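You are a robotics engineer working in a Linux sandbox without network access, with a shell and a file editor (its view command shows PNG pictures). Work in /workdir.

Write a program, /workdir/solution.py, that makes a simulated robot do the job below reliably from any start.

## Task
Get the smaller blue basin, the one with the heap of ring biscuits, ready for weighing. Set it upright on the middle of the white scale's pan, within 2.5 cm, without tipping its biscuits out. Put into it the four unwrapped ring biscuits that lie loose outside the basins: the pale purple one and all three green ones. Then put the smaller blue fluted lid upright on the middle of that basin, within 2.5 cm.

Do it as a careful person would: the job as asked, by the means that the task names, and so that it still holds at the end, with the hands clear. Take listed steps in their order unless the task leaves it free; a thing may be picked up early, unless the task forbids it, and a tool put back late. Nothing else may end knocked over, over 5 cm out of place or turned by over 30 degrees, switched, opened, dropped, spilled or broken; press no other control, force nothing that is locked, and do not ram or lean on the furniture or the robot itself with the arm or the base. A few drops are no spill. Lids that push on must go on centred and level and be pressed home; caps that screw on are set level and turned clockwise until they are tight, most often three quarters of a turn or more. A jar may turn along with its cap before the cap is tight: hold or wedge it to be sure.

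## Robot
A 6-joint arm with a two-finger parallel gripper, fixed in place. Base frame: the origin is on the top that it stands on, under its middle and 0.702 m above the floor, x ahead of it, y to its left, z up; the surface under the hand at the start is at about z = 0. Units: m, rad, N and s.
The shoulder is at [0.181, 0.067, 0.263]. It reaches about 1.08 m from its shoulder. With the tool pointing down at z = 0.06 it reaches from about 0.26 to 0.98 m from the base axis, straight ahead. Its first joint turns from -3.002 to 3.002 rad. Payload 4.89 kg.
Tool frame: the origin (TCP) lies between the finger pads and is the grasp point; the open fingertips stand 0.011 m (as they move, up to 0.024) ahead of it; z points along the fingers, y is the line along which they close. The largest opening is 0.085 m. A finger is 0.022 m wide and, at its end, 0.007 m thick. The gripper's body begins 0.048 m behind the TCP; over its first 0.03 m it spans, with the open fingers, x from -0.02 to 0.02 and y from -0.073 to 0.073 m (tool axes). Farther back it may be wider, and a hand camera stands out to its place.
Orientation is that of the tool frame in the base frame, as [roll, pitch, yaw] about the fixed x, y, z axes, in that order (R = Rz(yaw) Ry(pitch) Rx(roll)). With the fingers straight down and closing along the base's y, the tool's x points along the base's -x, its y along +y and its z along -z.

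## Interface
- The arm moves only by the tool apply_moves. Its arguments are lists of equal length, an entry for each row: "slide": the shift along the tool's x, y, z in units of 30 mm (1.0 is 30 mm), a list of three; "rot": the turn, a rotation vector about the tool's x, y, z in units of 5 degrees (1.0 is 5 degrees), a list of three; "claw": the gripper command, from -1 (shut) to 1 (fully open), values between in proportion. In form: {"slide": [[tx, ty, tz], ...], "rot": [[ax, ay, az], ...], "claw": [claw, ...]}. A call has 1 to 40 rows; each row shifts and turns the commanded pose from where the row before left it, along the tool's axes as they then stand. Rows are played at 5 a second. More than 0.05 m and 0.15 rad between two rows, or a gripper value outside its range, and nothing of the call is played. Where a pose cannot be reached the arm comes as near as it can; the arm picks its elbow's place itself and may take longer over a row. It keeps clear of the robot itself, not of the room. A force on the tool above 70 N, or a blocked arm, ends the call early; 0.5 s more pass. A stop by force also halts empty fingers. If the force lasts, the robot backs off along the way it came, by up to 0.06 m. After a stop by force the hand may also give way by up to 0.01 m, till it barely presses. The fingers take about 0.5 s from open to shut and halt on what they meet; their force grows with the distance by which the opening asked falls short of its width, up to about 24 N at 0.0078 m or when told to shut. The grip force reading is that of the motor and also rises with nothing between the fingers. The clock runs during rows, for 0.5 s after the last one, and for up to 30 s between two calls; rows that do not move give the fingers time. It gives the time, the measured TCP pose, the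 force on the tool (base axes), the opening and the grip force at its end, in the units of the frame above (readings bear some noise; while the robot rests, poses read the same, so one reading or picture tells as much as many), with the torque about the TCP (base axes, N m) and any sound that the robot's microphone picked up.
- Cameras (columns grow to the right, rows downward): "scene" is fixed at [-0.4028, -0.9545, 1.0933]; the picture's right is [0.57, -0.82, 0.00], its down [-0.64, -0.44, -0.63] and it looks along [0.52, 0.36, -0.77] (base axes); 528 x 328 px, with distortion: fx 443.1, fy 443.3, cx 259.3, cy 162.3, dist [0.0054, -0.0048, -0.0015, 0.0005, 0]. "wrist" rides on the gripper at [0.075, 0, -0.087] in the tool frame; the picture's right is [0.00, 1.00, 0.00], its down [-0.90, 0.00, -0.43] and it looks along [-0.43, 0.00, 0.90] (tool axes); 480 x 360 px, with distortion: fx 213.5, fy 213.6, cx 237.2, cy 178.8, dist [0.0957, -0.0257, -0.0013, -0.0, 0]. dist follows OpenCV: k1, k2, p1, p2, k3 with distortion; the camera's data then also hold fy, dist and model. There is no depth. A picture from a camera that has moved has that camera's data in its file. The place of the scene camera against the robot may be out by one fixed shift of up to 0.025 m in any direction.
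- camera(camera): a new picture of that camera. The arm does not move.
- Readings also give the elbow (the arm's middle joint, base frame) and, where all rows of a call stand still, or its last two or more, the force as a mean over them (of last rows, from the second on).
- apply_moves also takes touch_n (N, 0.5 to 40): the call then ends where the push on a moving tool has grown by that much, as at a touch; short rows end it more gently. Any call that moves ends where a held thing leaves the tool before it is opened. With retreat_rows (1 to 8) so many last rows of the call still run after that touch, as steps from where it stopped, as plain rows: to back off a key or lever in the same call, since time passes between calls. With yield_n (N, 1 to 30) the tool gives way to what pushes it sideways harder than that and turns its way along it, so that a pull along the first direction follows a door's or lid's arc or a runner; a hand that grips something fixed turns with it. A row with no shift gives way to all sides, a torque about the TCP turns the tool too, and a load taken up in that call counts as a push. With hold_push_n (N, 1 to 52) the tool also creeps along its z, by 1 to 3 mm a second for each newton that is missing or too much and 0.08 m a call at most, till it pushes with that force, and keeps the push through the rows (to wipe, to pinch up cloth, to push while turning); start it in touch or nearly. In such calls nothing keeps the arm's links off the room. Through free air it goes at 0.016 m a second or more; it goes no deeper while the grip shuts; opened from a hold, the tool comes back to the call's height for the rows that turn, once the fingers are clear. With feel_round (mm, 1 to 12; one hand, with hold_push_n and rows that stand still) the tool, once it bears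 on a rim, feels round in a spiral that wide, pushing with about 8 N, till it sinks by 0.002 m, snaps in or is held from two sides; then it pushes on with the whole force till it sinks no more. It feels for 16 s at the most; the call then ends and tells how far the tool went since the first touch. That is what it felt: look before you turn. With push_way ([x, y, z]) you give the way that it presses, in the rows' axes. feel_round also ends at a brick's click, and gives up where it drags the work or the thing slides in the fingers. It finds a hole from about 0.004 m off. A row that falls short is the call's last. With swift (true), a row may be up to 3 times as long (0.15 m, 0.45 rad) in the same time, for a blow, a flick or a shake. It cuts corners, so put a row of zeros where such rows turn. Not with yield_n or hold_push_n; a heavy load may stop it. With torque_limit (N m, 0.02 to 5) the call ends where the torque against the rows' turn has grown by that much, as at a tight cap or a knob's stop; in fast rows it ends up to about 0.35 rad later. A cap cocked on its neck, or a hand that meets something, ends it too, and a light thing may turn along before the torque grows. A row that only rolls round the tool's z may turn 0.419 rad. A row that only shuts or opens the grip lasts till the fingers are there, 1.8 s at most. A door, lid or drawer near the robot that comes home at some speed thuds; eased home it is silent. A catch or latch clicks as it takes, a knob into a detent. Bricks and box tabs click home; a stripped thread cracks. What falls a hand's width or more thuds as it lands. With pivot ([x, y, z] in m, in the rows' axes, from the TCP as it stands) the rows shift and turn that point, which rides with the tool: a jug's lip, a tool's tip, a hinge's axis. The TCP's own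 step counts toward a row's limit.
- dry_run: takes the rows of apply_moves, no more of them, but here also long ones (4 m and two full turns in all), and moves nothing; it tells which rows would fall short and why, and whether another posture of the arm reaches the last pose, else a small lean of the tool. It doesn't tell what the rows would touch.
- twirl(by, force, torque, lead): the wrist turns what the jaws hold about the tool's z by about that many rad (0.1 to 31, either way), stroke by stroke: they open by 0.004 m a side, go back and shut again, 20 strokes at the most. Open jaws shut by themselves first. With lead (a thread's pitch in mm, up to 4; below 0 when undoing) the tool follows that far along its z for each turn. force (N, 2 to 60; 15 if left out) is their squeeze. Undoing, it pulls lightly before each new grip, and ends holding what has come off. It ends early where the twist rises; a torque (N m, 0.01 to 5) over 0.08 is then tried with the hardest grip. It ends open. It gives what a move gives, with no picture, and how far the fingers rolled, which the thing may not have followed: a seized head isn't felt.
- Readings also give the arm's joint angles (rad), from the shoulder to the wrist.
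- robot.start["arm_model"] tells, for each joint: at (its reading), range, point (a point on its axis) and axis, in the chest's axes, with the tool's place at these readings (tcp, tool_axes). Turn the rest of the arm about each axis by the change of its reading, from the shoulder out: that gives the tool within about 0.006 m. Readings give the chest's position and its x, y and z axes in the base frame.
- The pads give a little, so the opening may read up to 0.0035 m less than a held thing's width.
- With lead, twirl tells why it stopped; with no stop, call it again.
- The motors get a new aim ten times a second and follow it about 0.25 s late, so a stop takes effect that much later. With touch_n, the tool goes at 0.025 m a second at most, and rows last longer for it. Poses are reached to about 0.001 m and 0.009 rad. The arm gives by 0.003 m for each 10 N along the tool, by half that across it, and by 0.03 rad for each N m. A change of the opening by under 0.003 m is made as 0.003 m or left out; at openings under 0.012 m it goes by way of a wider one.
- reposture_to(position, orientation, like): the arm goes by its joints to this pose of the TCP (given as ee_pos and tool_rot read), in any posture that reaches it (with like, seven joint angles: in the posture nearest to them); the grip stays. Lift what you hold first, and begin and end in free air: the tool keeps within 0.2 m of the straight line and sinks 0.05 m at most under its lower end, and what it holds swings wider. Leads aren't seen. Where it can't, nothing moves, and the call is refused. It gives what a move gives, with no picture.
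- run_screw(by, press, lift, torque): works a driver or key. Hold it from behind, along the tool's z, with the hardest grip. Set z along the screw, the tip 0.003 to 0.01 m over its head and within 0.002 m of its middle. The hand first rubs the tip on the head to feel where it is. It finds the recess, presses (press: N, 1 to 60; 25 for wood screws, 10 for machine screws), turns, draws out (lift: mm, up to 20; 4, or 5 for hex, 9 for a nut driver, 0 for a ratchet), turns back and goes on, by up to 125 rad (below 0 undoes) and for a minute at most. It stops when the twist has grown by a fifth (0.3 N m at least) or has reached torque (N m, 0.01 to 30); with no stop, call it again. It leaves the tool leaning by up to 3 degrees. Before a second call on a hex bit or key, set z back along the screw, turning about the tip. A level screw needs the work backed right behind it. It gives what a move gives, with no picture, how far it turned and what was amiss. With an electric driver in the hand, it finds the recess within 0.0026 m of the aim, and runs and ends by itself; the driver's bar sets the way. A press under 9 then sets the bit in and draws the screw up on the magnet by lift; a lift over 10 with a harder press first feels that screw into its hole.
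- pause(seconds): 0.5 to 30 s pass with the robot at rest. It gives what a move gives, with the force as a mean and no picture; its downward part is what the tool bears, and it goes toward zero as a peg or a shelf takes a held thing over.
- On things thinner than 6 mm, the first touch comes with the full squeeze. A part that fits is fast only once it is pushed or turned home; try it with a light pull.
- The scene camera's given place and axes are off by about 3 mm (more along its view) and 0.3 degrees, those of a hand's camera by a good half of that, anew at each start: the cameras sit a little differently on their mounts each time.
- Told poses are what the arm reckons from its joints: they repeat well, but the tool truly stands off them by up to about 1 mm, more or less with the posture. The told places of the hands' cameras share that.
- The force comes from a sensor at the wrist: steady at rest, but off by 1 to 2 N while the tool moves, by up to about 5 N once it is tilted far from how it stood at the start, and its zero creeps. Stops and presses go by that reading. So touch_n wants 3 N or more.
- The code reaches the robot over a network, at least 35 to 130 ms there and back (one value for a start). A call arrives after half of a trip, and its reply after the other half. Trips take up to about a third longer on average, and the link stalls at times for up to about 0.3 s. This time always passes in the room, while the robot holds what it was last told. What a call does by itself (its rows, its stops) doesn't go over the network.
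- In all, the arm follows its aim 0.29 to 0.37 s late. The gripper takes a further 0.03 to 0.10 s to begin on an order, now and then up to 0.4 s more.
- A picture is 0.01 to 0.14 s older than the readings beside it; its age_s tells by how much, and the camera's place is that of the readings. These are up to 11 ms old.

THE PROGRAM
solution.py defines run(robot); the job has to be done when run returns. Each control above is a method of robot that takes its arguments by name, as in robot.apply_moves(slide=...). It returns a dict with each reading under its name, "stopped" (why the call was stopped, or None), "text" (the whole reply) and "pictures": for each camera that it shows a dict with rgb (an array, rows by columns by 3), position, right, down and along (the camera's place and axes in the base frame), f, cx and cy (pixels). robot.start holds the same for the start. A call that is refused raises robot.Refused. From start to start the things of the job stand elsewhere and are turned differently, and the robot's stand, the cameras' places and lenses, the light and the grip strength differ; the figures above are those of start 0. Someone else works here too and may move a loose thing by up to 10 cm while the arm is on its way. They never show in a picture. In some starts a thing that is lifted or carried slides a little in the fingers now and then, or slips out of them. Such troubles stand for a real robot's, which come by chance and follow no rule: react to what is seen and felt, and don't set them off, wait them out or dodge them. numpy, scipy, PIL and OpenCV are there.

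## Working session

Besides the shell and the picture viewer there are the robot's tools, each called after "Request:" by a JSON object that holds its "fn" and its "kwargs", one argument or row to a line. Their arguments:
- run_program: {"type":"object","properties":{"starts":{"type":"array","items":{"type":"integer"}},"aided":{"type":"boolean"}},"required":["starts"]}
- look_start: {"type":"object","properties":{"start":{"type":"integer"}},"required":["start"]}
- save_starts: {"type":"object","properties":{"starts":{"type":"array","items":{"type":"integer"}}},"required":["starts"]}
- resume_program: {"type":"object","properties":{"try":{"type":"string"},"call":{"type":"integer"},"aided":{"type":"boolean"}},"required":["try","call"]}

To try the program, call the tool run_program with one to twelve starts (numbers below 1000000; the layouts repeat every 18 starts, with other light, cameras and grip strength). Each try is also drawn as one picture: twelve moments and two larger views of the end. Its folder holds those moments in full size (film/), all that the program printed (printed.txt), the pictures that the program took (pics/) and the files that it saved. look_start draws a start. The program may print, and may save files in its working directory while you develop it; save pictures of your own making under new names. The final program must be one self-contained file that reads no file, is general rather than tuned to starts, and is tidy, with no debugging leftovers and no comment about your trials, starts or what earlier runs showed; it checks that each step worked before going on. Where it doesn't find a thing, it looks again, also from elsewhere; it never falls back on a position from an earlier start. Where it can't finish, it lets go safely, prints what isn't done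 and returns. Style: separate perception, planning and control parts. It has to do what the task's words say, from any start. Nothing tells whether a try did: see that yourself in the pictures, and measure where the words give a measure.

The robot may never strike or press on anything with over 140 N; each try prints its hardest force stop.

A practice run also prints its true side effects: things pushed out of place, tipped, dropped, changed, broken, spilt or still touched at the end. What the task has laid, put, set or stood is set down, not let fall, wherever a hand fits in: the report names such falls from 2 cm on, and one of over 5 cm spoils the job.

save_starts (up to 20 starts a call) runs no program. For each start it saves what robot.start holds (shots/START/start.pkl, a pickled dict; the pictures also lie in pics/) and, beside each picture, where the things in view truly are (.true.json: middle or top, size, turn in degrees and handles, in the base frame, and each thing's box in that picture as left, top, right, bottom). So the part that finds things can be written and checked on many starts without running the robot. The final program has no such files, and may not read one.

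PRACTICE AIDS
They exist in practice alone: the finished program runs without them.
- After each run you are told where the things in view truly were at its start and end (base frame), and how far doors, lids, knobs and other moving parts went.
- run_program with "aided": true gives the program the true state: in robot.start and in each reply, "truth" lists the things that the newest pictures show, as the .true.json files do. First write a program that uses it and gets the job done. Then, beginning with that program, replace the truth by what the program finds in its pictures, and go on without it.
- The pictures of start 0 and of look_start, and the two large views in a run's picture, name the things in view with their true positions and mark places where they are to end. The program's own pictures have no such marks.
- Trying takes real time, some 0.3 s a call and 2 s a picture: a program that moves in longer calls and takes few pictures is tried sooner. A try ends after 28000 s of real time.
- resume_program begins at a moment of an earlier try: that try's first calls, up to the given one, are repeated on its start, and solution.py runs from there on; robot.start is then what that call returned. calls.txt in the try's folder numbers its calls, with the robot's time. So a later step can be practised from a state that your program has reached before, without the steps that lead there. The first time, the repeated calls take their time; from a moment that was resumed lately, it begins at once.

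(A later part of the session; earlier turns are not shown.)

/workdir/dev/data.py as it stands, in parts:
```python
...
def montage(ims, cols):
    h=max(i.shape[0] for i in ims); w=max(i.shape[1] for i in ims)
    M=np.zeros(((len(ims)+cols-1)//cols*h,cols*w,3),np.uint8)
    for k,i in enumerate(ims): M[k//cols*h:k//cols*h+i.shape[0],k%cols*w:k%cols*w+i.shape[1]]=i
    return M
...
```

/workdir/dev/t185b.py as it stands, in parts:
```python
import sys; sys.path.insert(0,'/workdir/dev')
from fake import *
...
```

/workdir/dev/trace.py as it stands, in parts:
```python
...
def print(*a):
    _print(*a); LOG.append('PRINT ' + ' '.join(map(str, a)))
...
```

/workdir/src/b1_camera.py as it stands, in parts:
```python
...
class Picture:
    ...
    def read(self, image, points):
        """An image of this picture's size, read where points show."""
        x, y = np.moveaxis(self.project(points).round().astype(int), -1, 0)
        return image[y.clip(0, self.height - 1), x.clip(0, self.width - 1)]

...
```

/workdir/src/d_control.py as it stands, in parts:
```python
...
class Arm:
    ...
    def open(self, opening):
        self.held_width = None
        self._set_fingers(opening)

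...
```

Request:
{"fn": "run_program", "kwargs": {
  "starts": [500156,500175,500194,500213,500232,500251,500270,500289,500308,500327]
}}

```text
start 500156: the program ran to its end; ended at 345 s after 217 calls; force stops 0; side effects: none; picture: runs/064_start500156/film.png
truly, at the start (base frame, m): small serving basin middle [0.414, -0.442, 0.034], turned 135.0 degrees; scale pan top [0.195, -0.836, 0.043], turned 16.0 degrees; ring biscuit middle [0.455, -0.566, 0.007], turned 52.0 degrees; ring biscuit middle [0.644, -0.77, 0.008], turned -60.0 degrees; ring biscuit middle [0.165, -0.603, 0.014], turned -131.0 degrees; ring biscuit middle [0.549, -0.515, 0.008], turned -132.0 degrees; small fluted lid middle [0.371, -0.766, 0.028], turned 132.0 degrees; large fluted lid middle [-0.201, -0.635, 0.27], turned 126.0 degrees; top peel-off strip middle [-0.25, -0.464, 0.251], its own corners [[-0.218, -0.479, 0.252], [-0.278, -0.443, 0.251], [-0.282, -0.449, 0.251], [-0.222, -0.485, 0.252]], 100% lying open; spare self-seal bag middle [-0.275, -0.509, 0.25], its own corners [[-0.216, -0.475, 0.249], [-0.278, -0.442, 0.249], [-0.33, -0.539, 0.25], [-0.269, -0.572, 0.251]], 100% lying open; spare self-seal bag middle [-0.276, -0.512, 0.248], its own corners [[-0.218, -0.477, 0.248], [-0.28, -0.444, 0.248], [-0.331, -0.542, 0.248], [-0.269, -0.575, 0.248]], 100% lying open; top self-seal bag middle [-0.276, -0.506, 0.252], its own corners [[-0.216, -0.475, 0.251], [-0.275, -0.438, 0.251], [-0.333, -0.532, 0.252], [-0.274, -0.569, 0.252]], 100% lying open; spare self-seal bag middle [-0.278, -0.508, 0.249], its own corners [[-0.217, -0.479, 0.249], [-0.275, -0.44, 0.248], [-0.336, -0.532, 0.249], [-0.278, -0.571, 0.249]], 100% lying open; crumpled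 film bag middle [0.131, -0.46, 0.008], its own corners [[0.121, -0.392, 0.008], [0.067, -0.436, 0.009], [0.137, -0.522, 0.007], [0.191, -0.478, 0.007]], 100% lying open; rubber scrap middle [0.2, -0.673, 0.008], turned 135.0 degrees; cloth-covered box middle [-0.33, -0.549, 0.126], turned 135.0 degrees
truly, at the end (base frame, m): small serving basin middle [0.198, -0.841, 0.077], turned -164.0 degrees; small fluted lid middle [0.2, -0.841, 0.125], turned -164.0 degrees; digital scale middle [0.199, -0.851, 0.024], turned 16.0 degrees; scale tare key middle [0.27, -0.909, 0.033], slid to -0.0 (shut 0.0, open 0.002); rubber scrap middle [0.2, -0.673, 0.008], turned 135.0 degrees; wallet flap middle [0.044, -0.843, 0.026], turned to -0.0 degrees (shut 0.0, open 175.0); paper receipt middle [0.042, -0.812, 0.019], its own corners [[0.083, -0.794, 0.019], [0.052, -0.769, 0.019], [0.001, -0.83, 0.019], [0.031, -0.856, 0.019]], 100% lying open; leather wallet middle [0.04, -0.846, 0.013], turned 132.0 degrees; ring biscuit packet middle [0.069, -0.96, 0.015], turned 144.0 degrees; ring biscuit packet middle [0.081, -1.001, 0.026], turned -171.0 degrees; four-ring packet middle [0.443, -0.656, 0.012], turned 131.0 degrees; phone neck holder middle [0.211, -1.109, 0.015], turned 135.0 degrees; full carrier bag middle [0.553, -0.686, 0.029], turned 123.0 degrees; ring biscuit packet middle [0.003, -1.036, 0.045], turned -128.0 degrees; ring biscuit packet middle [0.007, -1.026, 0.029], turned 169.0 degrees; four-ring packet middle [-0.041, -0.976, 0.03], turned 156.0 degrees
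truly, parts that move: wallet flap turns from 0 (shut) to 175 (open) degrees: -0 at the start, -0 to -0 on the way, -0 at the end; scale tare key slides from 0 (shut) to 2 (open) mm: -0 at the start, -0 to -0 on the way, -0 at the end
The job is done.

start 500175: the program ran to its end; ended at 337 s after 211 calls; force stops 0; side effects: none; picture: runs/064_start500175/film.png
truly, at the start (base frame, m): small serving basin middle [0.379, -0.406, 0.034], turned 135.0 degrees; scale pan top [0.16, -0.8, 0.043], turned 16.0 degrees; ring biscuit middle [0.512, -0.29, 0.007], turned -2.0 degrees; ring biscuit middle [0.526, -0.455, 0.008], turned -49.0 degrees; ring biscuit middle [0.211, -0.535, 0.014], turned 8.0 degrees; ring biscuit middle [0.575, -0.407, 0.008], turned 113.0 degrees; small fluted lid middle [0.335, -0.73, 0.028], turned 132.0 degrees; ring biscuit middle [0.349, -0.404, 0.026], turned -145.0 degrees; ring biscuit middle [0.376, -0.429, 0.03], turned 149.0 degrees; ring biscuit middle [0.42, -0.403, 0.025], turned 81.0 degrees; ring biscuit middle [0.369, -0.397, 0.011], turned -74.0 degrees; ring biscuit middle [0.394, -0.415, 0.017], turned -118.0 degrees; ring biscuit middle [0.317, -0.427, 0.019], turned -38.0 degrees; ring biscuit middle [0.335, -0.412, 0.011], turned 32.0 degrees; ring biscuit middle [0.428, -0.388, 0.011], turned 129.0 degrees; ring biscuit middle [0.361, -0.452, 0.011], turned -28.0 degrees
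truly, at the end (base frame, m): small serving basin middle [0.158, -0.802, 0.077], turned -164.0 degrees; small fluted lid middle [0.16, -0.803, 0.125], turned -165.0 degrees; digital scale middle [0.164, -0.815, 0.024], turned 16.0 degrees; wallet flap middle [0.009, -0.807, 0.026], turned to -0.0 degrees (shut 0.0, open 175.0); rubber scrap middle [0.165, -0.637, 0.008], turned 135.0 degrees; paper receipt middle [0.007, -0.777, 0.019], its own corners [[0.048, -0.759, 0.019], [0.017, -0.733, 0.019], [-0.035, -0.795, 0.019], [-0.004, -0.82, 0.019]], 100% lying open; leather wallet middle [0.005, -0.81, 0.013], turned 132.0 degrees; ring biscuit packet middle [0.034, -0.925, 0.015], turned 144.0 degrees; ring biscuit packet middle [0.045, -0.965, 0.026], turned -171.0 degrees; phone neck holder middle [0.175, -1.073, 0.015], turned 135.0 degrees; ring biscuit packet middle [-0.016, -0.927, 0.023], turned -172.0 degrees; ring biscuit packet middle [-0.038, -0.892, 0.023], turned 173.0 degrees; four-ring packet middle [0.41, -0.617, 0.012], turned 129.0 degrees; ring biscuit packet middle [-0.033, -1.001, 0.045], turned -128.0 degrees; ring biscuit packet middle [-0.029, -0.99, 0.029], turned 169.0 degrees; four-ring packet middle [-0.046, -0.971, 0.014], turned 166.0 degrees
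truly, parts that move: scale tare key slides from 0 (shut) to 2 (open) mm: -0 at the start, -0 to -0 on the way, -0 at the end; scale power key slides from 0 (shut) to 2 (open) mm: -0 at the start, -0 to -0 on the way, -0 at the end; wallet flap turns from 0 (shut) to 175 (open) degrees: -0 at the start, -0 to -0 on the way, -0 at the end
The job is done.

start 500194: the program ran to its end; ended at 337 s after 226 calls; force stops 0; side effects: none; picture: runs/064_start500194/film.png
truly, at the start (base frame, m): small serving basin middle [0.343, -0.442, 0.034], turned 135.0 degrees; scale pan top [0.124, -0.836, 0.043], turned 16.0 degrees; ring biscuit middle [0.41, -0.547, 0.007], turned 49.0 degrees; ring biscuit middle [0.61, -0.773, 0.008], turned 159.0 degrees; ring biscuit middle [0.026, -0.62, 0.014], turned 3.0 degrees; ring biscuit middle [0.536, -0.46, 0.008], turned -68.0 degrees; small fluted lid middle [0.3, -0.766, 0.028], turned 132.0 degrees; ring biscuit middle [0.281, -0.462, 0.019], turned -38.0 degrees; ring biscuit middle [0.313, -0.439, 0.026], turned -145.0 degrees; ring biscuit middle [0.341, -0.465, 0.03], turned 149.0 degrees; crumpled film bag middle [0.06, -0.46, 0.008], its own corners [[0.051, -0.392, 0.008], [-0.004, -0.436, 0.009], [0.066, -0.522, 0.007], [0.12, -0.478, 0.007]], 100% lying open; ring biscuit middle [0.3, -0.448, 0.011], turned 32.0 degrees; ring biscuit middle [0.325, -0.488, 0.011], turned -28.0 degrees; ring biscuit middle [0.333, -0.433, 0.011], turned -74.0 degrees; ring biscuit middle [0.359, -0.45, 0.017], turned -118.0 degrees; rubber scrap middle [0.129, -0.673, 0.008], turned 135.0 degrees
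truly, at the end (base frame, m): small serving basin middle [0.123, -0.842, 0.077], turned -164.0 degrees; small fluted lid middle [0.124, -0.844, 0.125], turned -164.0 degrees; scale power key middle [0.1, -0.938, 0.033], slid to -0.0 (shut 0.0, open 0.002); digital scale middle [0.129, -0.851, 0.024], turned 16.0 degrees; wallet flap middle [-0.027, -0.843, 0.026], turned to -0.0 degrees (shut 0.0, open 175.0); paper receipt middle [-0.029, -0.812, 0.019], its own corners [[0.012, -0.794, 0.019], [-0.018, -0.769, 0.019], [-0.07, -0.83, 0.019], [-0.039, -0.856, 0.019]], 100% lying open; leather wallet middle [-0.03, -0.846, 0.013], turned 132.0 degrees; ring biscuit packet middle [-0.002, -0.96, 0.015], turned 144.0 degrees; ring biscuit packet middle [0.01, -1.001, 0.026], turned -171.0 degrees; ring biscuit packet middle [-0.051, -0.962, 0.023], turned -172.0 degrees; ring biscuit packet middle [-0.073, -0.927, 0.023], turned 173.0 degrees; ring biscuit packet middle [-0.068, -1.036, 0.045], turned -128.0 degrees; ring biscuit packet middle [-0.064, -1.026, 0.029], turned 169.0 degrees; four-ring packet middle [-0.111, -0.976, 0.03], turned 156.0 degrees; four-ring packet middle [-0.129, -0.944, 0.014], turned 133.0 degrees; phone neck holder middle [0.14, -1.109, 0.015], turned 135.0 degrees
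truly, parts that move: wallet flap turns from 0 (shut) to 175 (open) degrees: -0 at the start, -0 to -0 on the way, -0 at the end; scale power key slides from 0 (shut) to 2 (open) mm: -0 at the start, -0 to -0 on the way, -0 at the end; scale tare key slides from 0 (shut) to 2 (open) mm: -0 at the start, -0 to -0 on the way, -0 at the end
The job is done.

start 500213: the program ran to its end; ended at 687 s after 660 calls; force stops 0; side effects: none; picture: runs/064_start500213/film.png
truly, at the start (base frame, m): small serving basin middle [0.343, -0.371, 0.034], turned 135.0 degrees; scale pan top [0.124, -0.765, 0.043], turned 16.0 degrees; ring biscuit middle [0.422, -0.504, 0.007], turned 22.0 degrees; ring biscuit middle [0.522, -0.413, 0.008], turned 39.0 degrees; ring biscuit middle [0.106, -0.537, 0.014], turned 170.0 degrees; ring biscuit middle [0.57, -0.345, 0.008], turned 178.0 degrees; small fluted lid middle [0.3, -0.695, 0.028], turned 132.0 degrees
truly, at the end (base frame, m): small serving basin middle [0.128, -0.781, 0.077], turned 13.0 degrees; scale pan top [0.124, -0.765, 0.043], turned 16.0 degrees; ring biscuit middle [0.522, -0.413, 0.008], turned 39.0 degrees; ring biscuit middle [0.137, -0.819, 0.053], turned -154.0 degrees; ring biscuit middle [0.57, -0.345, 0.008], turned 178.0 degrees; small fluted lid middle [0.3, -0.695, 0.028], turned 132.0 degrees; ring biscuit middle [0.111, -0.844, 0.053], turned -2.0 degrees; ring biscuit middle [0.1, -0.816, 0.066], turned -10.0 degrees; ring biscuit middle [0.141, -0.782, 0.053], turned 167.0 degrees; ring biscuit middle [0.107, -0.796, 0.053], turned 106.0 degrees; ring biscuit middle [0.11, -0.764, 0.068], turned 90.0 degrees; phone neck holder middle [0.14, -1.038,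 0.015], turned 135.0 degrees; ring biscuit middle [0.082, -0.775, 0.063], turned -77.0 degrees; ring biscuit middle [0.112, -0.76, 0.053], turned -148.0 degrees; digital scale middle [0.129, -0.78, 0.024], turned 16.0 degrees; ring biscuit middle [0.087, -0.734, 0.068], turned -11.0 degrees
truly, parts that move: scale tare key slides from 0 (shut) to 2 (open) mm: -0 at the start, -0 to -0 on the way, -0 at the end; scale power key slides from 0 (shut) to 2 (open) mm: -0 at the start, -0 to -0 on the way, -0 at the end; wallet flap turns from 0 (shut) to 175 (open) degrees: -0 at the start, -0 to -0 on the way, -0 at the end
Looking again, as the basin is not where it was.
Looking again, as there is no clear way for the arm.
Looking again, as there is no clear way for the arm.
Looking again, as there is no clear way for the arm.
Looking again, as there is no clear way for the arm.
Looking again, as there is no clear way for the arm.
Looking again, as there is no clear way for the arm.
Looking again, as there is no clear way for the arm.
Looking again, as there is no clear way for the arm.
Looking again, as there is no clear way for the arm.
Looking again, as there is no clear way for the arm.
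Looking again, as there is no clear way for the arm.
Looking again, as there is no clear way for the arm.
Looking again, as there is no clear way for the arm.
Looking again, as there is no clear way for the arm.
Looking again, as there is no clear way for the arm.
Looking again, as there is no clear way for the arm.
Looking again, as there is no clear way for the arm.
Looking again, as there is no clear way for the arm.
Looking again, as there is no clear way for the arm.
Looking again, as there is no clear way for the arm.
Looking again, as there is no clear way for the arm.
Stopped, as too many attempts failed. Not done: set the basin on the scale; put the loose biscuits into the basin; put the lid on the basin.

start 500232: the program ran to its end; ended at 346 s after 226 calls; force stops 0; side effects: none; picture: runs/064_start500232/film.png
truly, at the start (base frame, m): small serving basin middle [0.379, -0.406, 0.034], turned 135.0 degrees; scale pan top [0.16, -0.8, 0.043], turned 16.0 degrees; ring biscuit middle [0.573, -0.364, 0.007], turned 44.0 degrees; ring biscuit middle [0.667, -0.753, 0.008], turned 114.0 degrees; ring biscuit middle [0.21, -0.497, 0.014], turned -89.0 degrees; ring biscuit middle [0.521, -0.462, 0.008], turned -122.0 degrees; small fluted lid middle [0.335, -0.73, 0.028], turned 132.0 degrees; ring biscuit middle [0.376, -0.429, 0.03], turned 149.0 degrees; ring biscuit middle [0.317, -0.427, 0.019], turned -38.0 degrees; ring biscuit middle [0.361, -0.452, 0.011], turned -28.0 degrees; ring biscuit middle [0.349, -0.404, 0.026], turned -145.0 degrees; four-ring packet middle [0.406, -0.622, 0.012], turned 128.0 degrees; ring biscuit middle [0.335, -0.412, 0.011], turned 32.0 degrees; rubber scrap middle [0.165, -0.637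, 0.008], turned 135.0 degrees; ring biscuit middle [0.394, -0.415, 0.017], turned -118.0 degrees; ring biscuit middle [0.369, -0.397, 0.011], turned -74.0 degrees
truly, at the end (base frame, m): small serving basin middle [0.159, -0.804, 0.077], turned -165.0 degrees; small fluted lid middle [0.16, -0.805, 0.125], turned -165.0 degrees; scale tare key middle [0.235, -0.874, 0.033], slid to -0.0 (shut 0.0, open 0.002); digital scale middle [0.164, -0.815, 0.024], turned 16.0 degrees; wallet flap middle [0.009, -0.807, 0.026], turned to -0.0 degrees (shut 0.0, open 175.0); rubber scrap middle [0.165, -0.637, 0.008], turned 135.0 degrees; paper receipt middle [0.007, -0.777, 0.019], its own corners [[0.048, -0.759, 0.019], [0.017, -0.733, 0.019], [-0.035, -0.795, 0.019], [-0.004, -0.82, 0.019]], 100% lying open; ring biscuit packet middle [0.034, -0.925, 0.015], turned 144.0 degrees; ring biscuit packet middle [0.045, -0.965, 0.026], turned -171.0 degrees; leather wallet middle [0.005, -0.81, 0.013], turned 132.0 degrees; phone neck holder middle [0.175, -1.073, 0.015], turned 135.0 degrees; ring biscuit packet middle [-0.016, -0.927, 0.023], turned -172.0 degrees; ring biscuit packet middle [-0.038, -0.892, 0.023], turned 173.0 degrees; four-ring packet middle [0.408, -0.62, 0.012], turned 130.0 degrees; ring biscuit packet middle [-0.033, -1.001, 0.045], turned -128.0 degrees; ring biscuit packet middle [-0.029, -0.99, 0.029], turned 169.0 degrees
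truly, parts that move: scale tare key slides from 0 (shut) to 2 (open) mm: -0 at the start, -0 to -0 on the way, -0 at the end; scale power key slides from 0 (shut) to 2 (open) mm: -0 at the start, -0 to -0 on the way, -0 at the end; wallet flap turns from 0 (shut) to 175 (open) degrees: -0 at the start, -0 to -0 on the way, -0 at the end
The job is done.

start 500251: the program ran to its end; ended at 353 s after 217 calls; force stops 0; side effects: none; picture: runs/064_start500251/film.png
truly, at the start (base frame, m): small serving basin middle [0.379, -0.406, 0.034], turned 135.0 degrees; scale pan top [0.16, -0.8, 0.043], turned 16.0 degrees; ring biscuit middle [0.444, -0.519, 0.007], turned -159.0 degrees; ring biscuit middle [0.659, -0.503, 0.008], turned 7.0 degrees; ring biscuit middle [0.163, -0.505, 0.014], turned 83.0 degrees; ring biscuit middle [0.564, -0.406, 0.008], turned 62.0 degrees; small fluted lid middle [0.335, -0.73, 0.028], turned 132.0 degrees; large fluted lid middle [-0.237, -0.6, 0.27], turned 126.0 degrees; spare self-seal bag middle [-0.31, -0.474, 0.25], its own corners [[-0.252, -0.44, 0.249], [-0.313, -0.406, 0.249], [-0.366, -0.503, 0.25], [-0.304, -0.537, 0.251]], 100% lying open; top self-seal bag middle [-0.311, -0.471, 0.252], its own corners [[-0.251, -0.44, 0.251], [-0.311, -0.403, 0.251], [-0.369, -0.497, 0.252], [-0.309, -0.534, 0.252]], 100% lying open; spare self-seal bag middle [-0.311, -0.477, 0.248], its own corners [[-0.253, -0.441, 0.248], [-0.316, -0.409, 0.248], [-0.367, -0.507, 0.248], [-0.304, -0.539, 0.248]], 100% lying open; spare self-seal bag middle [-0.314, -0.473, 0.249], its own corners [[-0.252, -0.444, 0.249], [-0.311, -0.405, 0.248], [-0.372, -0.497, 0.249], [-0.313, -0.536, 0.249]], 100%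 lying open; crumpled film bag middle [0.096, -0.424, 0.008], its own corners [[0.086, -0.357, 0.008], [0.032, -0.401, 0.009], [0.101, -0.487, 0.007], [0.156, -0.443, 0.007]], 100% lying open; rubber scrap middle [0.165, -0.637, 0.008], turned 135.0 degrees; paper receipt middle [0.007, -0.777, 0.019], its own corners [[0.048, -0.759, 0.019], [0.017, -0.733, 0.019], [-0.035, -0.795, 0.019], [-0.004, -0.82, 0.019]], 100% lying open
truly, at the end (base frame, m): small serving basin middle [0.16, -0.8, 0.077], turned 16.0 degrees; small fluted lid middle [0.159, -0.799, 0.125], turned -163.0 degrees; digital scale middle [0.164, -0.815, 0.024], turned 16.0 degrees; rubber scrap middle [0.165, -0.637, 0.008], turned 135.0 degrees; wallet flap middle [0.009, -0.807, 0.026], turned to -0.0 degrees (shut 0.0, open 175.0); paper receipt middle [0.007, -0.777, 0.019], its own corners [[0.048, -0.759, 0.019], [0.017, -0.733, 0.019], [-0.035, -0.795, 0.019], [-0.004, -0.82, 0.019]], 100% lying open; leather wallet middle [0.005, -0.81, 0.013], turned 132.0 degrees; ring biscuit packet middle [0.034, -0.925, 0.015], turned 144.0 degrees; ring biscuit packet middle [0.045, -0.965, 0.026], turned -171.0 degrees; four-ring packet middle [0.408, -0.62, 0.012], turned 129.0 degrees; ring biscuit packet middle [-0.016, -0.927, 0.023], turned -172.0 degrees; phone neck holder middle [0.175, -1.073, 0.015], turned 135.0 degrees; full carrier bag middle [0.515, -0.653, 0.029], turned 123.0 degrees; ring biscuit packet middle [-0.033, -1.001, 0.045], turned -128.0 degrees; ring biscuit packet middle [-0.029, -0.99, 0.029], turned 169.0 degrees; four-ring packet middle [-0.076, -0.94, 0.03], turned 156.0 degrees
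truly, parts that move: scale tare key slides from 0 (shut) to 2 (open) mm: -0 at the start, -0 to -0 on the way, -0 at the end; scale power key slides from 0 (shut) to 2 (open) mm: -0 at the start, -0 to -0 on the way, -0 at the end; wallet flap turns from 0 (shut) to 175 (open) degrees: -0 at the start, -0 to -0 on the way, -0 at the end
The job is done.

start 500270: the program ran to its end; ended at 339 s after 220 calls; force stops 0; side effects: none; picture: runs/064_start500270/film.png
truly, at the start (base frame, m): small serving basin middle [0.414, -0.442, 0.034], turned 135.0 degrees; scale pan top [0.195, -0.836, 0.043], turned 16.0 degrees; ring biscuit middle [0.474, -0.555, 0.007], turned -122.0 degrees; ring biscuit middle [0.803, -0.576, 0.008], turned -24.0 degrees; ring biscuit middle [0.239, -0.598, 0.014], turned 51.0 degrees; ring biscuit middle [0.597, -0.453, 0.008], turned -76.0 degrees; small fluted lid middle [0.371, -0.766, 0.028], turned 132.0 degrees; ring biscuit middle [0.455, -0.439, 0.025], turned 81.0 degrees; ring biscuit middle [0.464, -0.424, 0.011], turned 129.0 degrees; ring biscuit middle [0.384, -0.439, 0.026], turned -145.0 degrees; ring biscuit middle [0.404, -0.433, 0.011], turned -74.0 degrees; ring biscuit middle [0.43, -0.45, 0.017], turned -118.0 degrees; ring biscuit middle [0.412, -0.465, 0.03], turned 149.0 degrees; ring biscuit middle [0.37, -0.448, 0.011], turned 32.0 degrees; ring biscuit middle [0.352, -0.462, 0.019], turned -38.0 degrees; ring biscuit middle [0.396, -0.488, 0.011], turned -28.0 degrees
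truly, at the end (base frame, m): small serving basin middle [0.193, -0.838, 0.077], turned -164.0 degrees; small fluted lid middle [0.194, -0.84, 0.125], turned -164.0 degrees; digital scale middle [0.199, -0.851, 0.024], turned 16.0 degrees; wallet flap middle [0.044, -0.843, 0.026], turned to -0.0 degrees (shut 0.0, open 175.0); paper receipt middle [0.042, -0.812, 0.019], its own corners [[0.083, -0.794, 0.019], [0.052, -0.769, 0.019], [0.001, -0.83, 0.019], [0.031, -0.856, 0.019]], 100% lying open; leather wallet middle [0.04, -0.846, 0.013], turned 132.0 degrees; ring biscuit packet middle [0.069, -0.96, 0.015], turned 144.0 degrees; ring biscuit packet middle [0.081, -1.001, 0.026], turned -171.0 degrees; phone neck holder middle [0.211, -1.109, 0.015], turned 135.0 degrees; ring biscuit packet middle [0.019, -0.962, 0.023], turned -172.0 degrees; full carrier bag middle [0.553, -0.686, 0.029], turned 123.0 degrees; ring biscuit packet middle [0.035, -1.127, 0.015], turned 149.0 degrees
truly, parts that move: scale tare key slides from 0 (shut) to 2 (open) mm: -0 at the start, -0 to -0 on the way, -0 at the end; wallet flap turns from 0 (shut) to 175 (open) degrees: -0 at the start, -0 to -0 on the way, -0 at the end; scale power key slides from 0 (shut) to 2 (open) mm: -0 at the start, -0 to -0 on the way, -0 at the end
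The job is done.

start 500289: the program ran to its end; ended at 341 s after 220 calls; force stops 0; side effects: none; picture: runs/064_start500289/film.png
truly, at the start (base frame, m): small serving basin middle [0.343, -0.371, 0.034], turned 135.0 degrees; scale pan top [0.124, -0.765, 0.043], turned 16.0 degrees; ring biscuit middle [0.434, -0.45, 0.007], turned 165.0 degrees; ring biscuit middle [0.631, -0.441, 0.008], turned 122.0 degrees; ring biscuit middle [0.103, -0.338, 0.014], turned 128.0 degrees; ring biscuit middle [0.448, -0.24, 0.008], turned -54.0 degrees; small fluted lid middle [0.3, -0.695, 0.028], turned 132.0 degrees; ring biscuit middle [0.281, -0.392, 0.019], turned -38.0 degrees; rubber scrap middle [0.129, -0.602, 0.008], turned 135.0 degrees; ring biscuit middle [0.341, -0.394, 0.03], turned 149.0 degrees; ring biscuit middle [0.313, -0.369, 0.026], turned -145.0 degrees; ring biscuit middle [0.325, -0.417, 0.011], turned -28.0 degrees; ring biscuit middle [0.3, -0.377, 0.011], turned 32.0 degrees; crumpled film bag middle [0.06, -0.389, 0.008], its own corners [[0.051, -0.322, 0.008], [-0.004, -0.366, 0.009], [0.066, -0.452, 0.007], [0.12, -0.408, 0.007]], 100% lying open; four-ring packet middle [0.371, -0.587, 0.012], turned 128.0 degrees; ring biscuit middle [0.359, -0.38, 0.017], turned -118.0 degrees
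truly, at the end (base frame, m): small serving basin middle [0.126, -0.765, 0.077], turned 16.0 degrees; small fluted lid middle [0.128, -0.763, 0.125], turned -164.0 degrees; digital scale middle [0.129, -0.78, 0.024], turned 16.0 degrees; scale tare key middle [0.2, -0.838, 0.033], slid to -0.0 (shut 0.0, open 0.002); rubber scrap middle [0.129, -0.602, 0.008], turned 135.0 degrees; wallet flap middle [-0.027, -0.772, 0.026], turned to -0.0 degrees (shut 0.0, open 175.0); paper receipt middle [-0.029, -0.742, 0.019], its own corners [[0.012, -0.724, 0.019], [-0.018, -0.698, 0.019], [-0.07, -0.759, 0.019], [-0.039, -0.785, 0.019]], 100% lying open; leather wallet middle [-0.03, -0.775, 0.013], turned 132.0 degrees; ring biscuit packet middle [-0.002, -0.889, 0.015], turned 144.0 degrees; ring biscuit packet middle [0.01, -0.93, 0.026], turned -171.0 degrees; four-ring packet middle [0.374, -0.583, 0.012], turned 130.0 degrees; phone neck holder middle [0.14, -1.038, 0.015], turned 135.0 degrees; ring biscuit packet middle [-0.051, -0.891, 0.023], turned -172.0 degrees; ring biscuit packet middle [-0.073, -0.857, 0.023], turned 173.0 degrees; full carrier bag middle [0.483, -0.615, 0.029], turned 123.0 degrees; ring biscuit packet middle [-0.068, -0.965, 0.045], turned -128.0 degrees
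truly, parts that move: scale tare key slides from 0 (shut) to 2 (open) mm: -0 at the start, -0 to -0 on the way, -0 at the end; scale power key slides from 0 (shut) to 2 (open) mm: -0 at the start, -0 to -0 on the way, -0 at the end; wallet flap turns from 0 (shut) to 175 (open) degrees: -0 at the start, -0 to -0 on the way, -0 at the end
The job is done.

start 500308: the program ran to its end; ended at 330 s after 224 calls; force stops 0; side effects: none; picture: runs/064_start500308/film.png
truly, at the start (base frame, m): small serving basin middle [0.343, -0.371, 0.034], turned 135.0 degrees; scale pan top [0.124, -0.765, 0.043], turned 16.0 degrees; ring biscuit middle [0.416, -0.488, 0.007], turned -128.0 degrees; ring biscuit middle [0.645, -0.486, 0.008], turned 51.0 degrees; ring biscuit middle [0.162, -0.462, 0.014], turned -122.0 degrees; ring biscuit middle [0.508, -0.313, 0.008], turned 27.0 degrees; small fluted lid middle [0.3, -0.695, 0.028], turned 132.0 degrees; ring biscuit middle [0.385, -0.368, 0.025], turned 81.0 degrees; ring biscuit middle [0.393, -0.353, 0.011], turned 129.0 degrees; ring biscuit middle [0.359, -0.38, 0.017], turned -118.0 degrees; ring biscuit middle [0.341, -0.394, 0.03], turned 149.0 degrees; ring biscuit middle [0.313, -0.369, 0.026], turned -145.0 degrees
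truly, at the end (base frame, m): small serving basin middle [0.119, -0.769, 0.077], turned -164.0 degrees; small fluted lid middle [0.12, -0.767, 0.125], turned -164.0 degrees; digital scale middle [0.128, -0.78, 0.024], turned 16.0 degrees; scale power key middle [0.099, -0.867, 0.033], slid to -0.0 (shut 0.0, open 0.002); rubber scrap middle [0.129, -0.602, 0.008], turned 135.0 degrees; wallet flap middle [-0.027, -0.772, 0.026], turned to -0.0 degrees (shut 0.0, open 175.0); paper receipt middle [-0.029, -0.742, 0.019], its own corners [[0.012, -0.724, 0.019], [-0.018, -0.698, 0.019], [-0.07, -0.759, 0.019], [-0.039, -0.785, 0.019]], 100% lying open; leather wallet middle [-0.03, -0.775, 0.013], turned 132.0 degrees; ring biscuit packet middle [-0.002, -0.889, 0.015], turned 144.0 degrees; ring biscuit packet middle [0.01, -0.93, 0.026], turned -171.0 degrees; four-ring packet middle [0.372, -0.585, 0.012], turned 130.0 degrees; phone neck holder middle [0.14, -1.038, 0.015], turned 135.0 degrees; ring biscuit packet middle [-0.051, -0.891, 0.023], turned -172.0 degrees; full carrier bag middle [0.48, -0.617, 0.029], turned 123.0 degrees
truly, parts that move: scale tare key slides from 0 (shut) to 2 (open) mm: -0 at the start, -0 to -0 on the way, -0 at the end; scale power key slides from 0 (shut) to 2 (open) mm: -0 at the start, -0 to -0 on the way, -0 at the end; wallet flap turns from 0 (shut) to 175 (open) degrees: -0 at the start, -0 to -0 on the way, -0 at the end
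The job is done.

start 500327: the program ran to its end; ended at 339 s after 225 calls; force stops 0; side effects: none; picture: runs/064_start500327/film.png
truly, at the start (base frame, m): small serving basin middle [0.414, -0.442, 0.034], turned 135.0 degrees; scale pan top [0.195, -0.836, 0.043], turned 16.0 degrees; ring biscuit middle [0.526, -0.502, 0.007], turned 136.0 degrees; ring biscuit middle [0.687, -0.593, 0.008], turned 130.0 degrees; ring biscuit middle [0.004, -0.689, 0.014], turned 103.0 degrees; ring biscuit middle [0.472, -0.569, 0.008], turned -54.0 degrees; small fluted lid middle [0.371, -0.766, 0.028], turned 132.0 degrees
truly, at the end (base frame, m): small serving basin middle [0.192, -0.837, 0.077], turned 15.0 degrees; small fluted lid middle [0.194, -0.839, 0.125], turned -165.0 degrees; scale tare key middle [0.27, -0.909, 0.033], slid to -0.0 (shut 0.0, open 0.002); digital scale middle [0.199, -0.851, 0.024], turned 16.0 degrees; wallet flap middle [0.044, -0.843, 0.026], turned to -0.0 degrees (shut 0.0, open 175.0); rubber scrap middle [0.2, -0.673, 0.008], turned 135.0 degrees; paper receipt middle [0.042, -0.812, 0.019], its own corners [[0.083, -0.794, 0.019], [0.052, -0.769, 0.019], [0.001, -0.83, 0.019], [0.031, -0.856, 0.019]], 100% lying open; leather wallet middle [0.04, -0.846, 0.013], turned 132.0 degrees; ring biscuit packet middle [0.069, -0.96, 0.015], turned 144.0 degrees; ring biscuit packet middle [0.081, -1.001, 0.026], turned -171.0 degrees; phone neck holder middle [0.211, -1.109, 0.015], turned 135.0 degrees; ring biscuit packet middle [0.019, -0.962, 0.023], turned -172.0 degrees; ring biscuit packet middle [-0.003, -0.927, 0.023], turned 173.0 degrees; four-ring packet middle [0.444, -0.655, 0.012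], turned 132.0 degrees; ring biscuit packet middle [0.003, -1.036, 0.045], turned -128.0 degrees; ring biscuit packet middle [0.007, -1.026, 0.029], turned 169.0 degrees
truly, parts that move: wallet flap turns from 0 (shut) to 175 (open) degrees: -0 at the start, -0 to -0 on the way, -0 at the end; scale power key slides from 0 (shut) to 2 (open) mm: -0 at the start, -0 to -0 on the way, -0 at the end; scale tare key slides from 0 (shut) to 2 (open) mm: -0 at the start, -0 to -0 on the way, -0 at the end
The job is done.
```

View /workdir/runs/064_start500213/film.png

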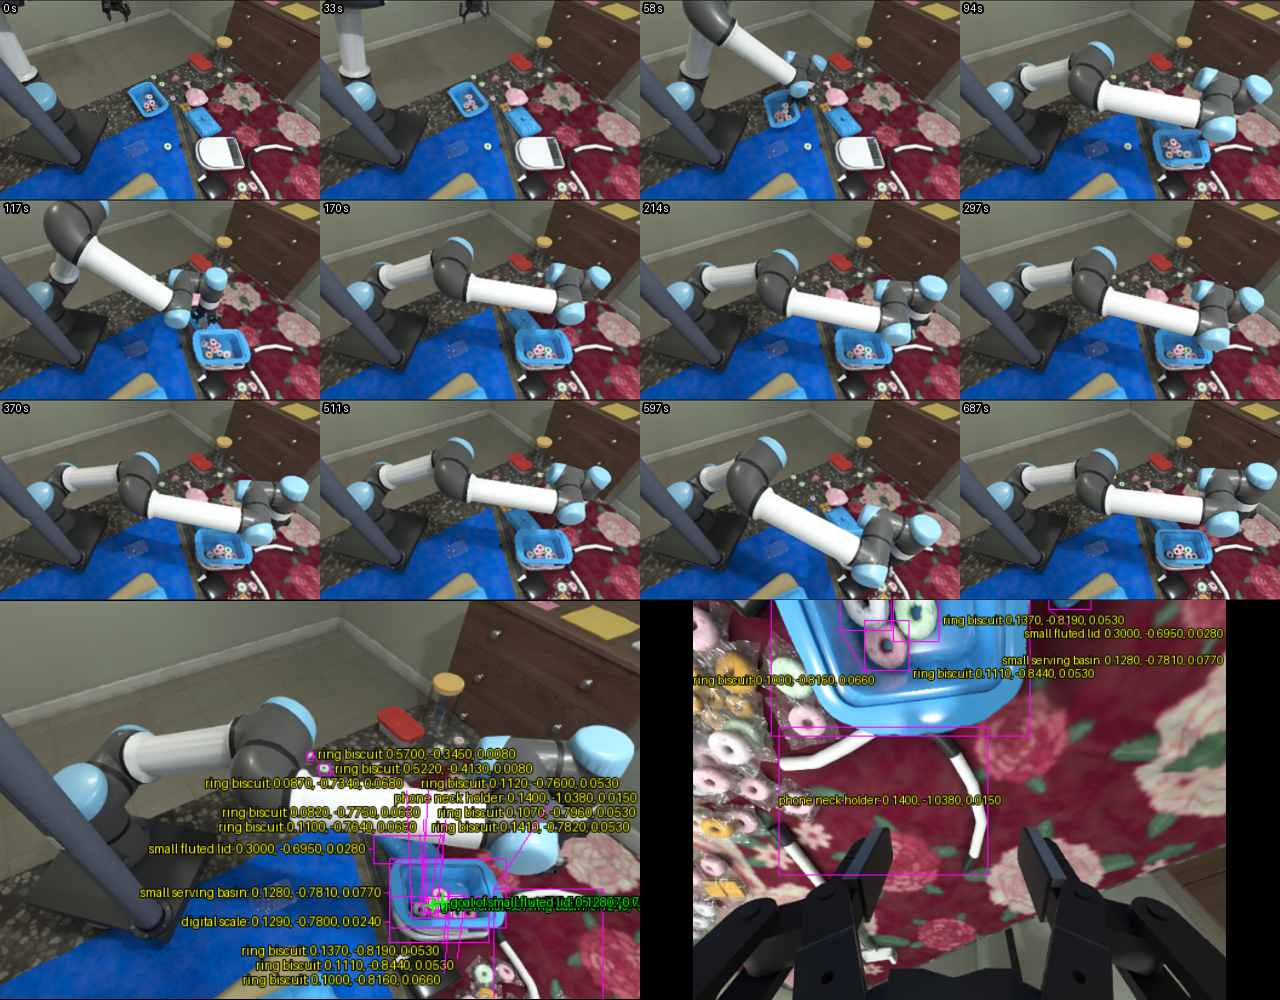

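```bash
cd /workdir; head -130 runs/064_start500213/calls.txt | cut -c1-150; ls runs/064_start500213/pics | head -80 | tr '\n' ' '
```

```text
1 0.1 s camera
2 7.9 s dry_run
3 9.5 s apply_moves
4 9.6 s dry_run
5 14.0 s apply_moves
6 14.1 s camera
7 15.9 s apply_moves
8 16.0 s camera
9 18.0 s dry_run
10 20.2 s apply_moves
11 20.3 s camera
12 22.1 s apply_moves
13 22.2 s camera
14 23.8 s dry_run
15 26.4 s apply_moves
16 26.5 s camera
17 28.3 s apply_moves
18 28.4 s camera
19 30.5 s dry_run
20 32.6 s apply_moves
21 32.8 s camera
22 34.5 s apply_moves
23 34.6 s camera
24 35.9 s dry_run
25 38.5 s apply_moves
26 38.6 s camera
27 40.2 s apply_moves
28 40.3 s camera
29 42.3 s apply_moves
30 42.5 s dry_run
31 45.7 s apply_moves
32 45.8 s camera
33 47.7 s apply_moves
34 50.0 s apply_moves
35 51.4 s apply_moves
36 53.2 s apply_moves
37 54.0 s dry_run
38 55.8 s apply_moves
39 58.0 s apply_moves
40 59.8 s apply_moves
41 61.9 s apply_moves
42 63.9 s apply_moves
43 65.9 s apply_moves
44 68.0 s apply_moves
45 70.0 s apply_moves
46 72.4 s apply_moves
47 74.3 s apply_moves
48 76.1 s apply_moves
49 78.3 s apply_moves
50 80.7 s apply_moves
51 80.8 s camera
52 82.7 s apply_moves
53 85.0 s apply_moves
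54 86.4 s apply_moves
55 88.1 s apply_moves
56 88.3 s dry_run
57 90.9 s apply_moves
58 91.0 s camera
59 92.6 s apply_moves
60 92.7 s camera
61 93.5 s dry_run
62 95.9 s apply_moves
63 96.0 s camera
64 97.6 s apply_moves
65 97.7 s camera
66 99.8 s apply_moves
67 100.1 s dry_run
68 103.3 s apply_moves
69 103.4 s camera
70 105.2 s apply_moves
71 108.5 s apply_moves
72 110.0 s apply_moves
73 111.4 s apply_moves
74 113.2 s apply_moves
75 113.5 s dry_run
76 115.4 s apply_moves
77 117.4 s apply_moves
78 119.4 s apply_moves
79 119.5 s camera
80 121.6 s apply_moves
81 126.7 s apply_moves
82 128.1 s apply_moves
83 129.9 s apply_moves
84 130.1 s dry_run
85 132.0 s apply_moves
86 132.2 s camera
87 133.7 s apply_moves
88 133.8 s camera
89 140.8 s apply_moves
90 141.0 s dry_run
91 145.6 s apply_moves
92 145.7 s camera
93 147.4 s apply_moves
94 148.9 s apply_moves
95 149.2 s dry_run
96 151.7 s apply_moves
97 151.8 s camera
98 153.4 s apply_moves
99 153.5 s camera
100 160.9 s apply_moves
101 162.3 s apply_moves
102 163.9 s apply_moves
103 164.1 s dry_run
104 165.7 s apply_moves
105 165.8 s camera
106 167.4 s apply_moves
107 167.5 s camera
108 168.4 s dry_run
109 170.2 s apply_moves
110 170.3 s camera
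111 171.9 s apply_moves
112 172.0 s camera
113 172.4 s dry_run
114 174.6 s apply_moves
115 174.7 s camera
116 176.3 s apply_moves
117 176.4 s camera
118 176.8 s dry_run
119 178.8 s apply_moves
120 178.9 s camera
121 180.4 s apply_moves
122 180.6 s camera
123 181.0 s dry_run
124 183.2 s apply_moves
125 183.3 s camera
126 184.8 s apply_moves
127 184.9 s camera
128 186.5 s apply_moves
129 187.9 s apply_moves
130 189.5 s apply_moves
000_scene.json 000_scene.png 000_wrist.json 000_wrist.png 001_scene.json 001_scene.png 008_wrist.json 008_wrist.png 010_wrist.json 010_wrist.png 014_wrist.json 014_wrist.png 016_wrist.json 016_wrist.png 020_wrist.json 020_wrist.png 022_wrist.json 022_wrist.png 026_wrist.json 026_wrist.png 028_wrist.json 028_wrist.png 032_wrist.json 032_wrist.png 034_wrist.json 034_wrist.png 039_wrist.json 039_wrist.png 063_wrist.json 063_wrist.png 072_wrist.json 072_wrist.png 074_wrist.json 074_wrist.png 078_wrist.json 078_wrist.png 080_wrist.json 080_wrist.png 085_wrist.json 085_wrist.png 098_wrist.json 098_wrist.png 106_wrist.json 106_wrist.png 109_wrist.json 109_wrist.png 114_wrist.json 114_wrist.png 120_wrist.json 120_wrist.png 122_wrist.json 122_wrist.png 129_wrist.json 129_wrist.png 131_wrist.json 131_wrist.png 135_wrist.json 135_wrist.png 137_wrist.json 137_wrist.png 140_wrist.json 140_wrist.png 142_wrist.json 142_wrist.png 145_wrist.json 145_wrist.png 148_wrist.json 148_wrist.png 151_wrist.json 151_wrist.png 153_wrist.json 153_wrist.png 160_wrist.json 160_wrist.png 162_wrist.json 162_wrist.png 165_wrist.json 165_wrist.png 167_wrist.json 167_wrist.png 
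```

```bash
cd /workdir && python3 - <<'EOF'
import sys; sys.path.insert(0,'/workdir/dev')
from data import *
ims=[]
for n in (63,72,74,85,98,106,109,114,120):
    im=cv2.imread(f'runs/064_start500213/pics/{n:03d}_wrist.png'); cv2.putText(im,str(n),(5,20),0,0.7,(0,255,255),2); ims.append(im)
cv2.imwrite('view/t213.png',montage(ims,3))
print(open('runs/064_start500213/pics/106_wrist.json').read())
EOF
```

```text
{"position": [0.124, -0.7927, 0.3178], "right": [-0.0818, 0.9967, 0.0032], "down": [0.9721, 0.0791, 0.2211], "along": [0.2202, 0.0212, -0.9752], "f": 213.5, "cx": 237.2, "cy": 178.8, "fy": 213.6, "dist": [0.0957, -0.0257, -0.0013, -0.0, 0], "model": "radial", "age_s": 0.036}
```

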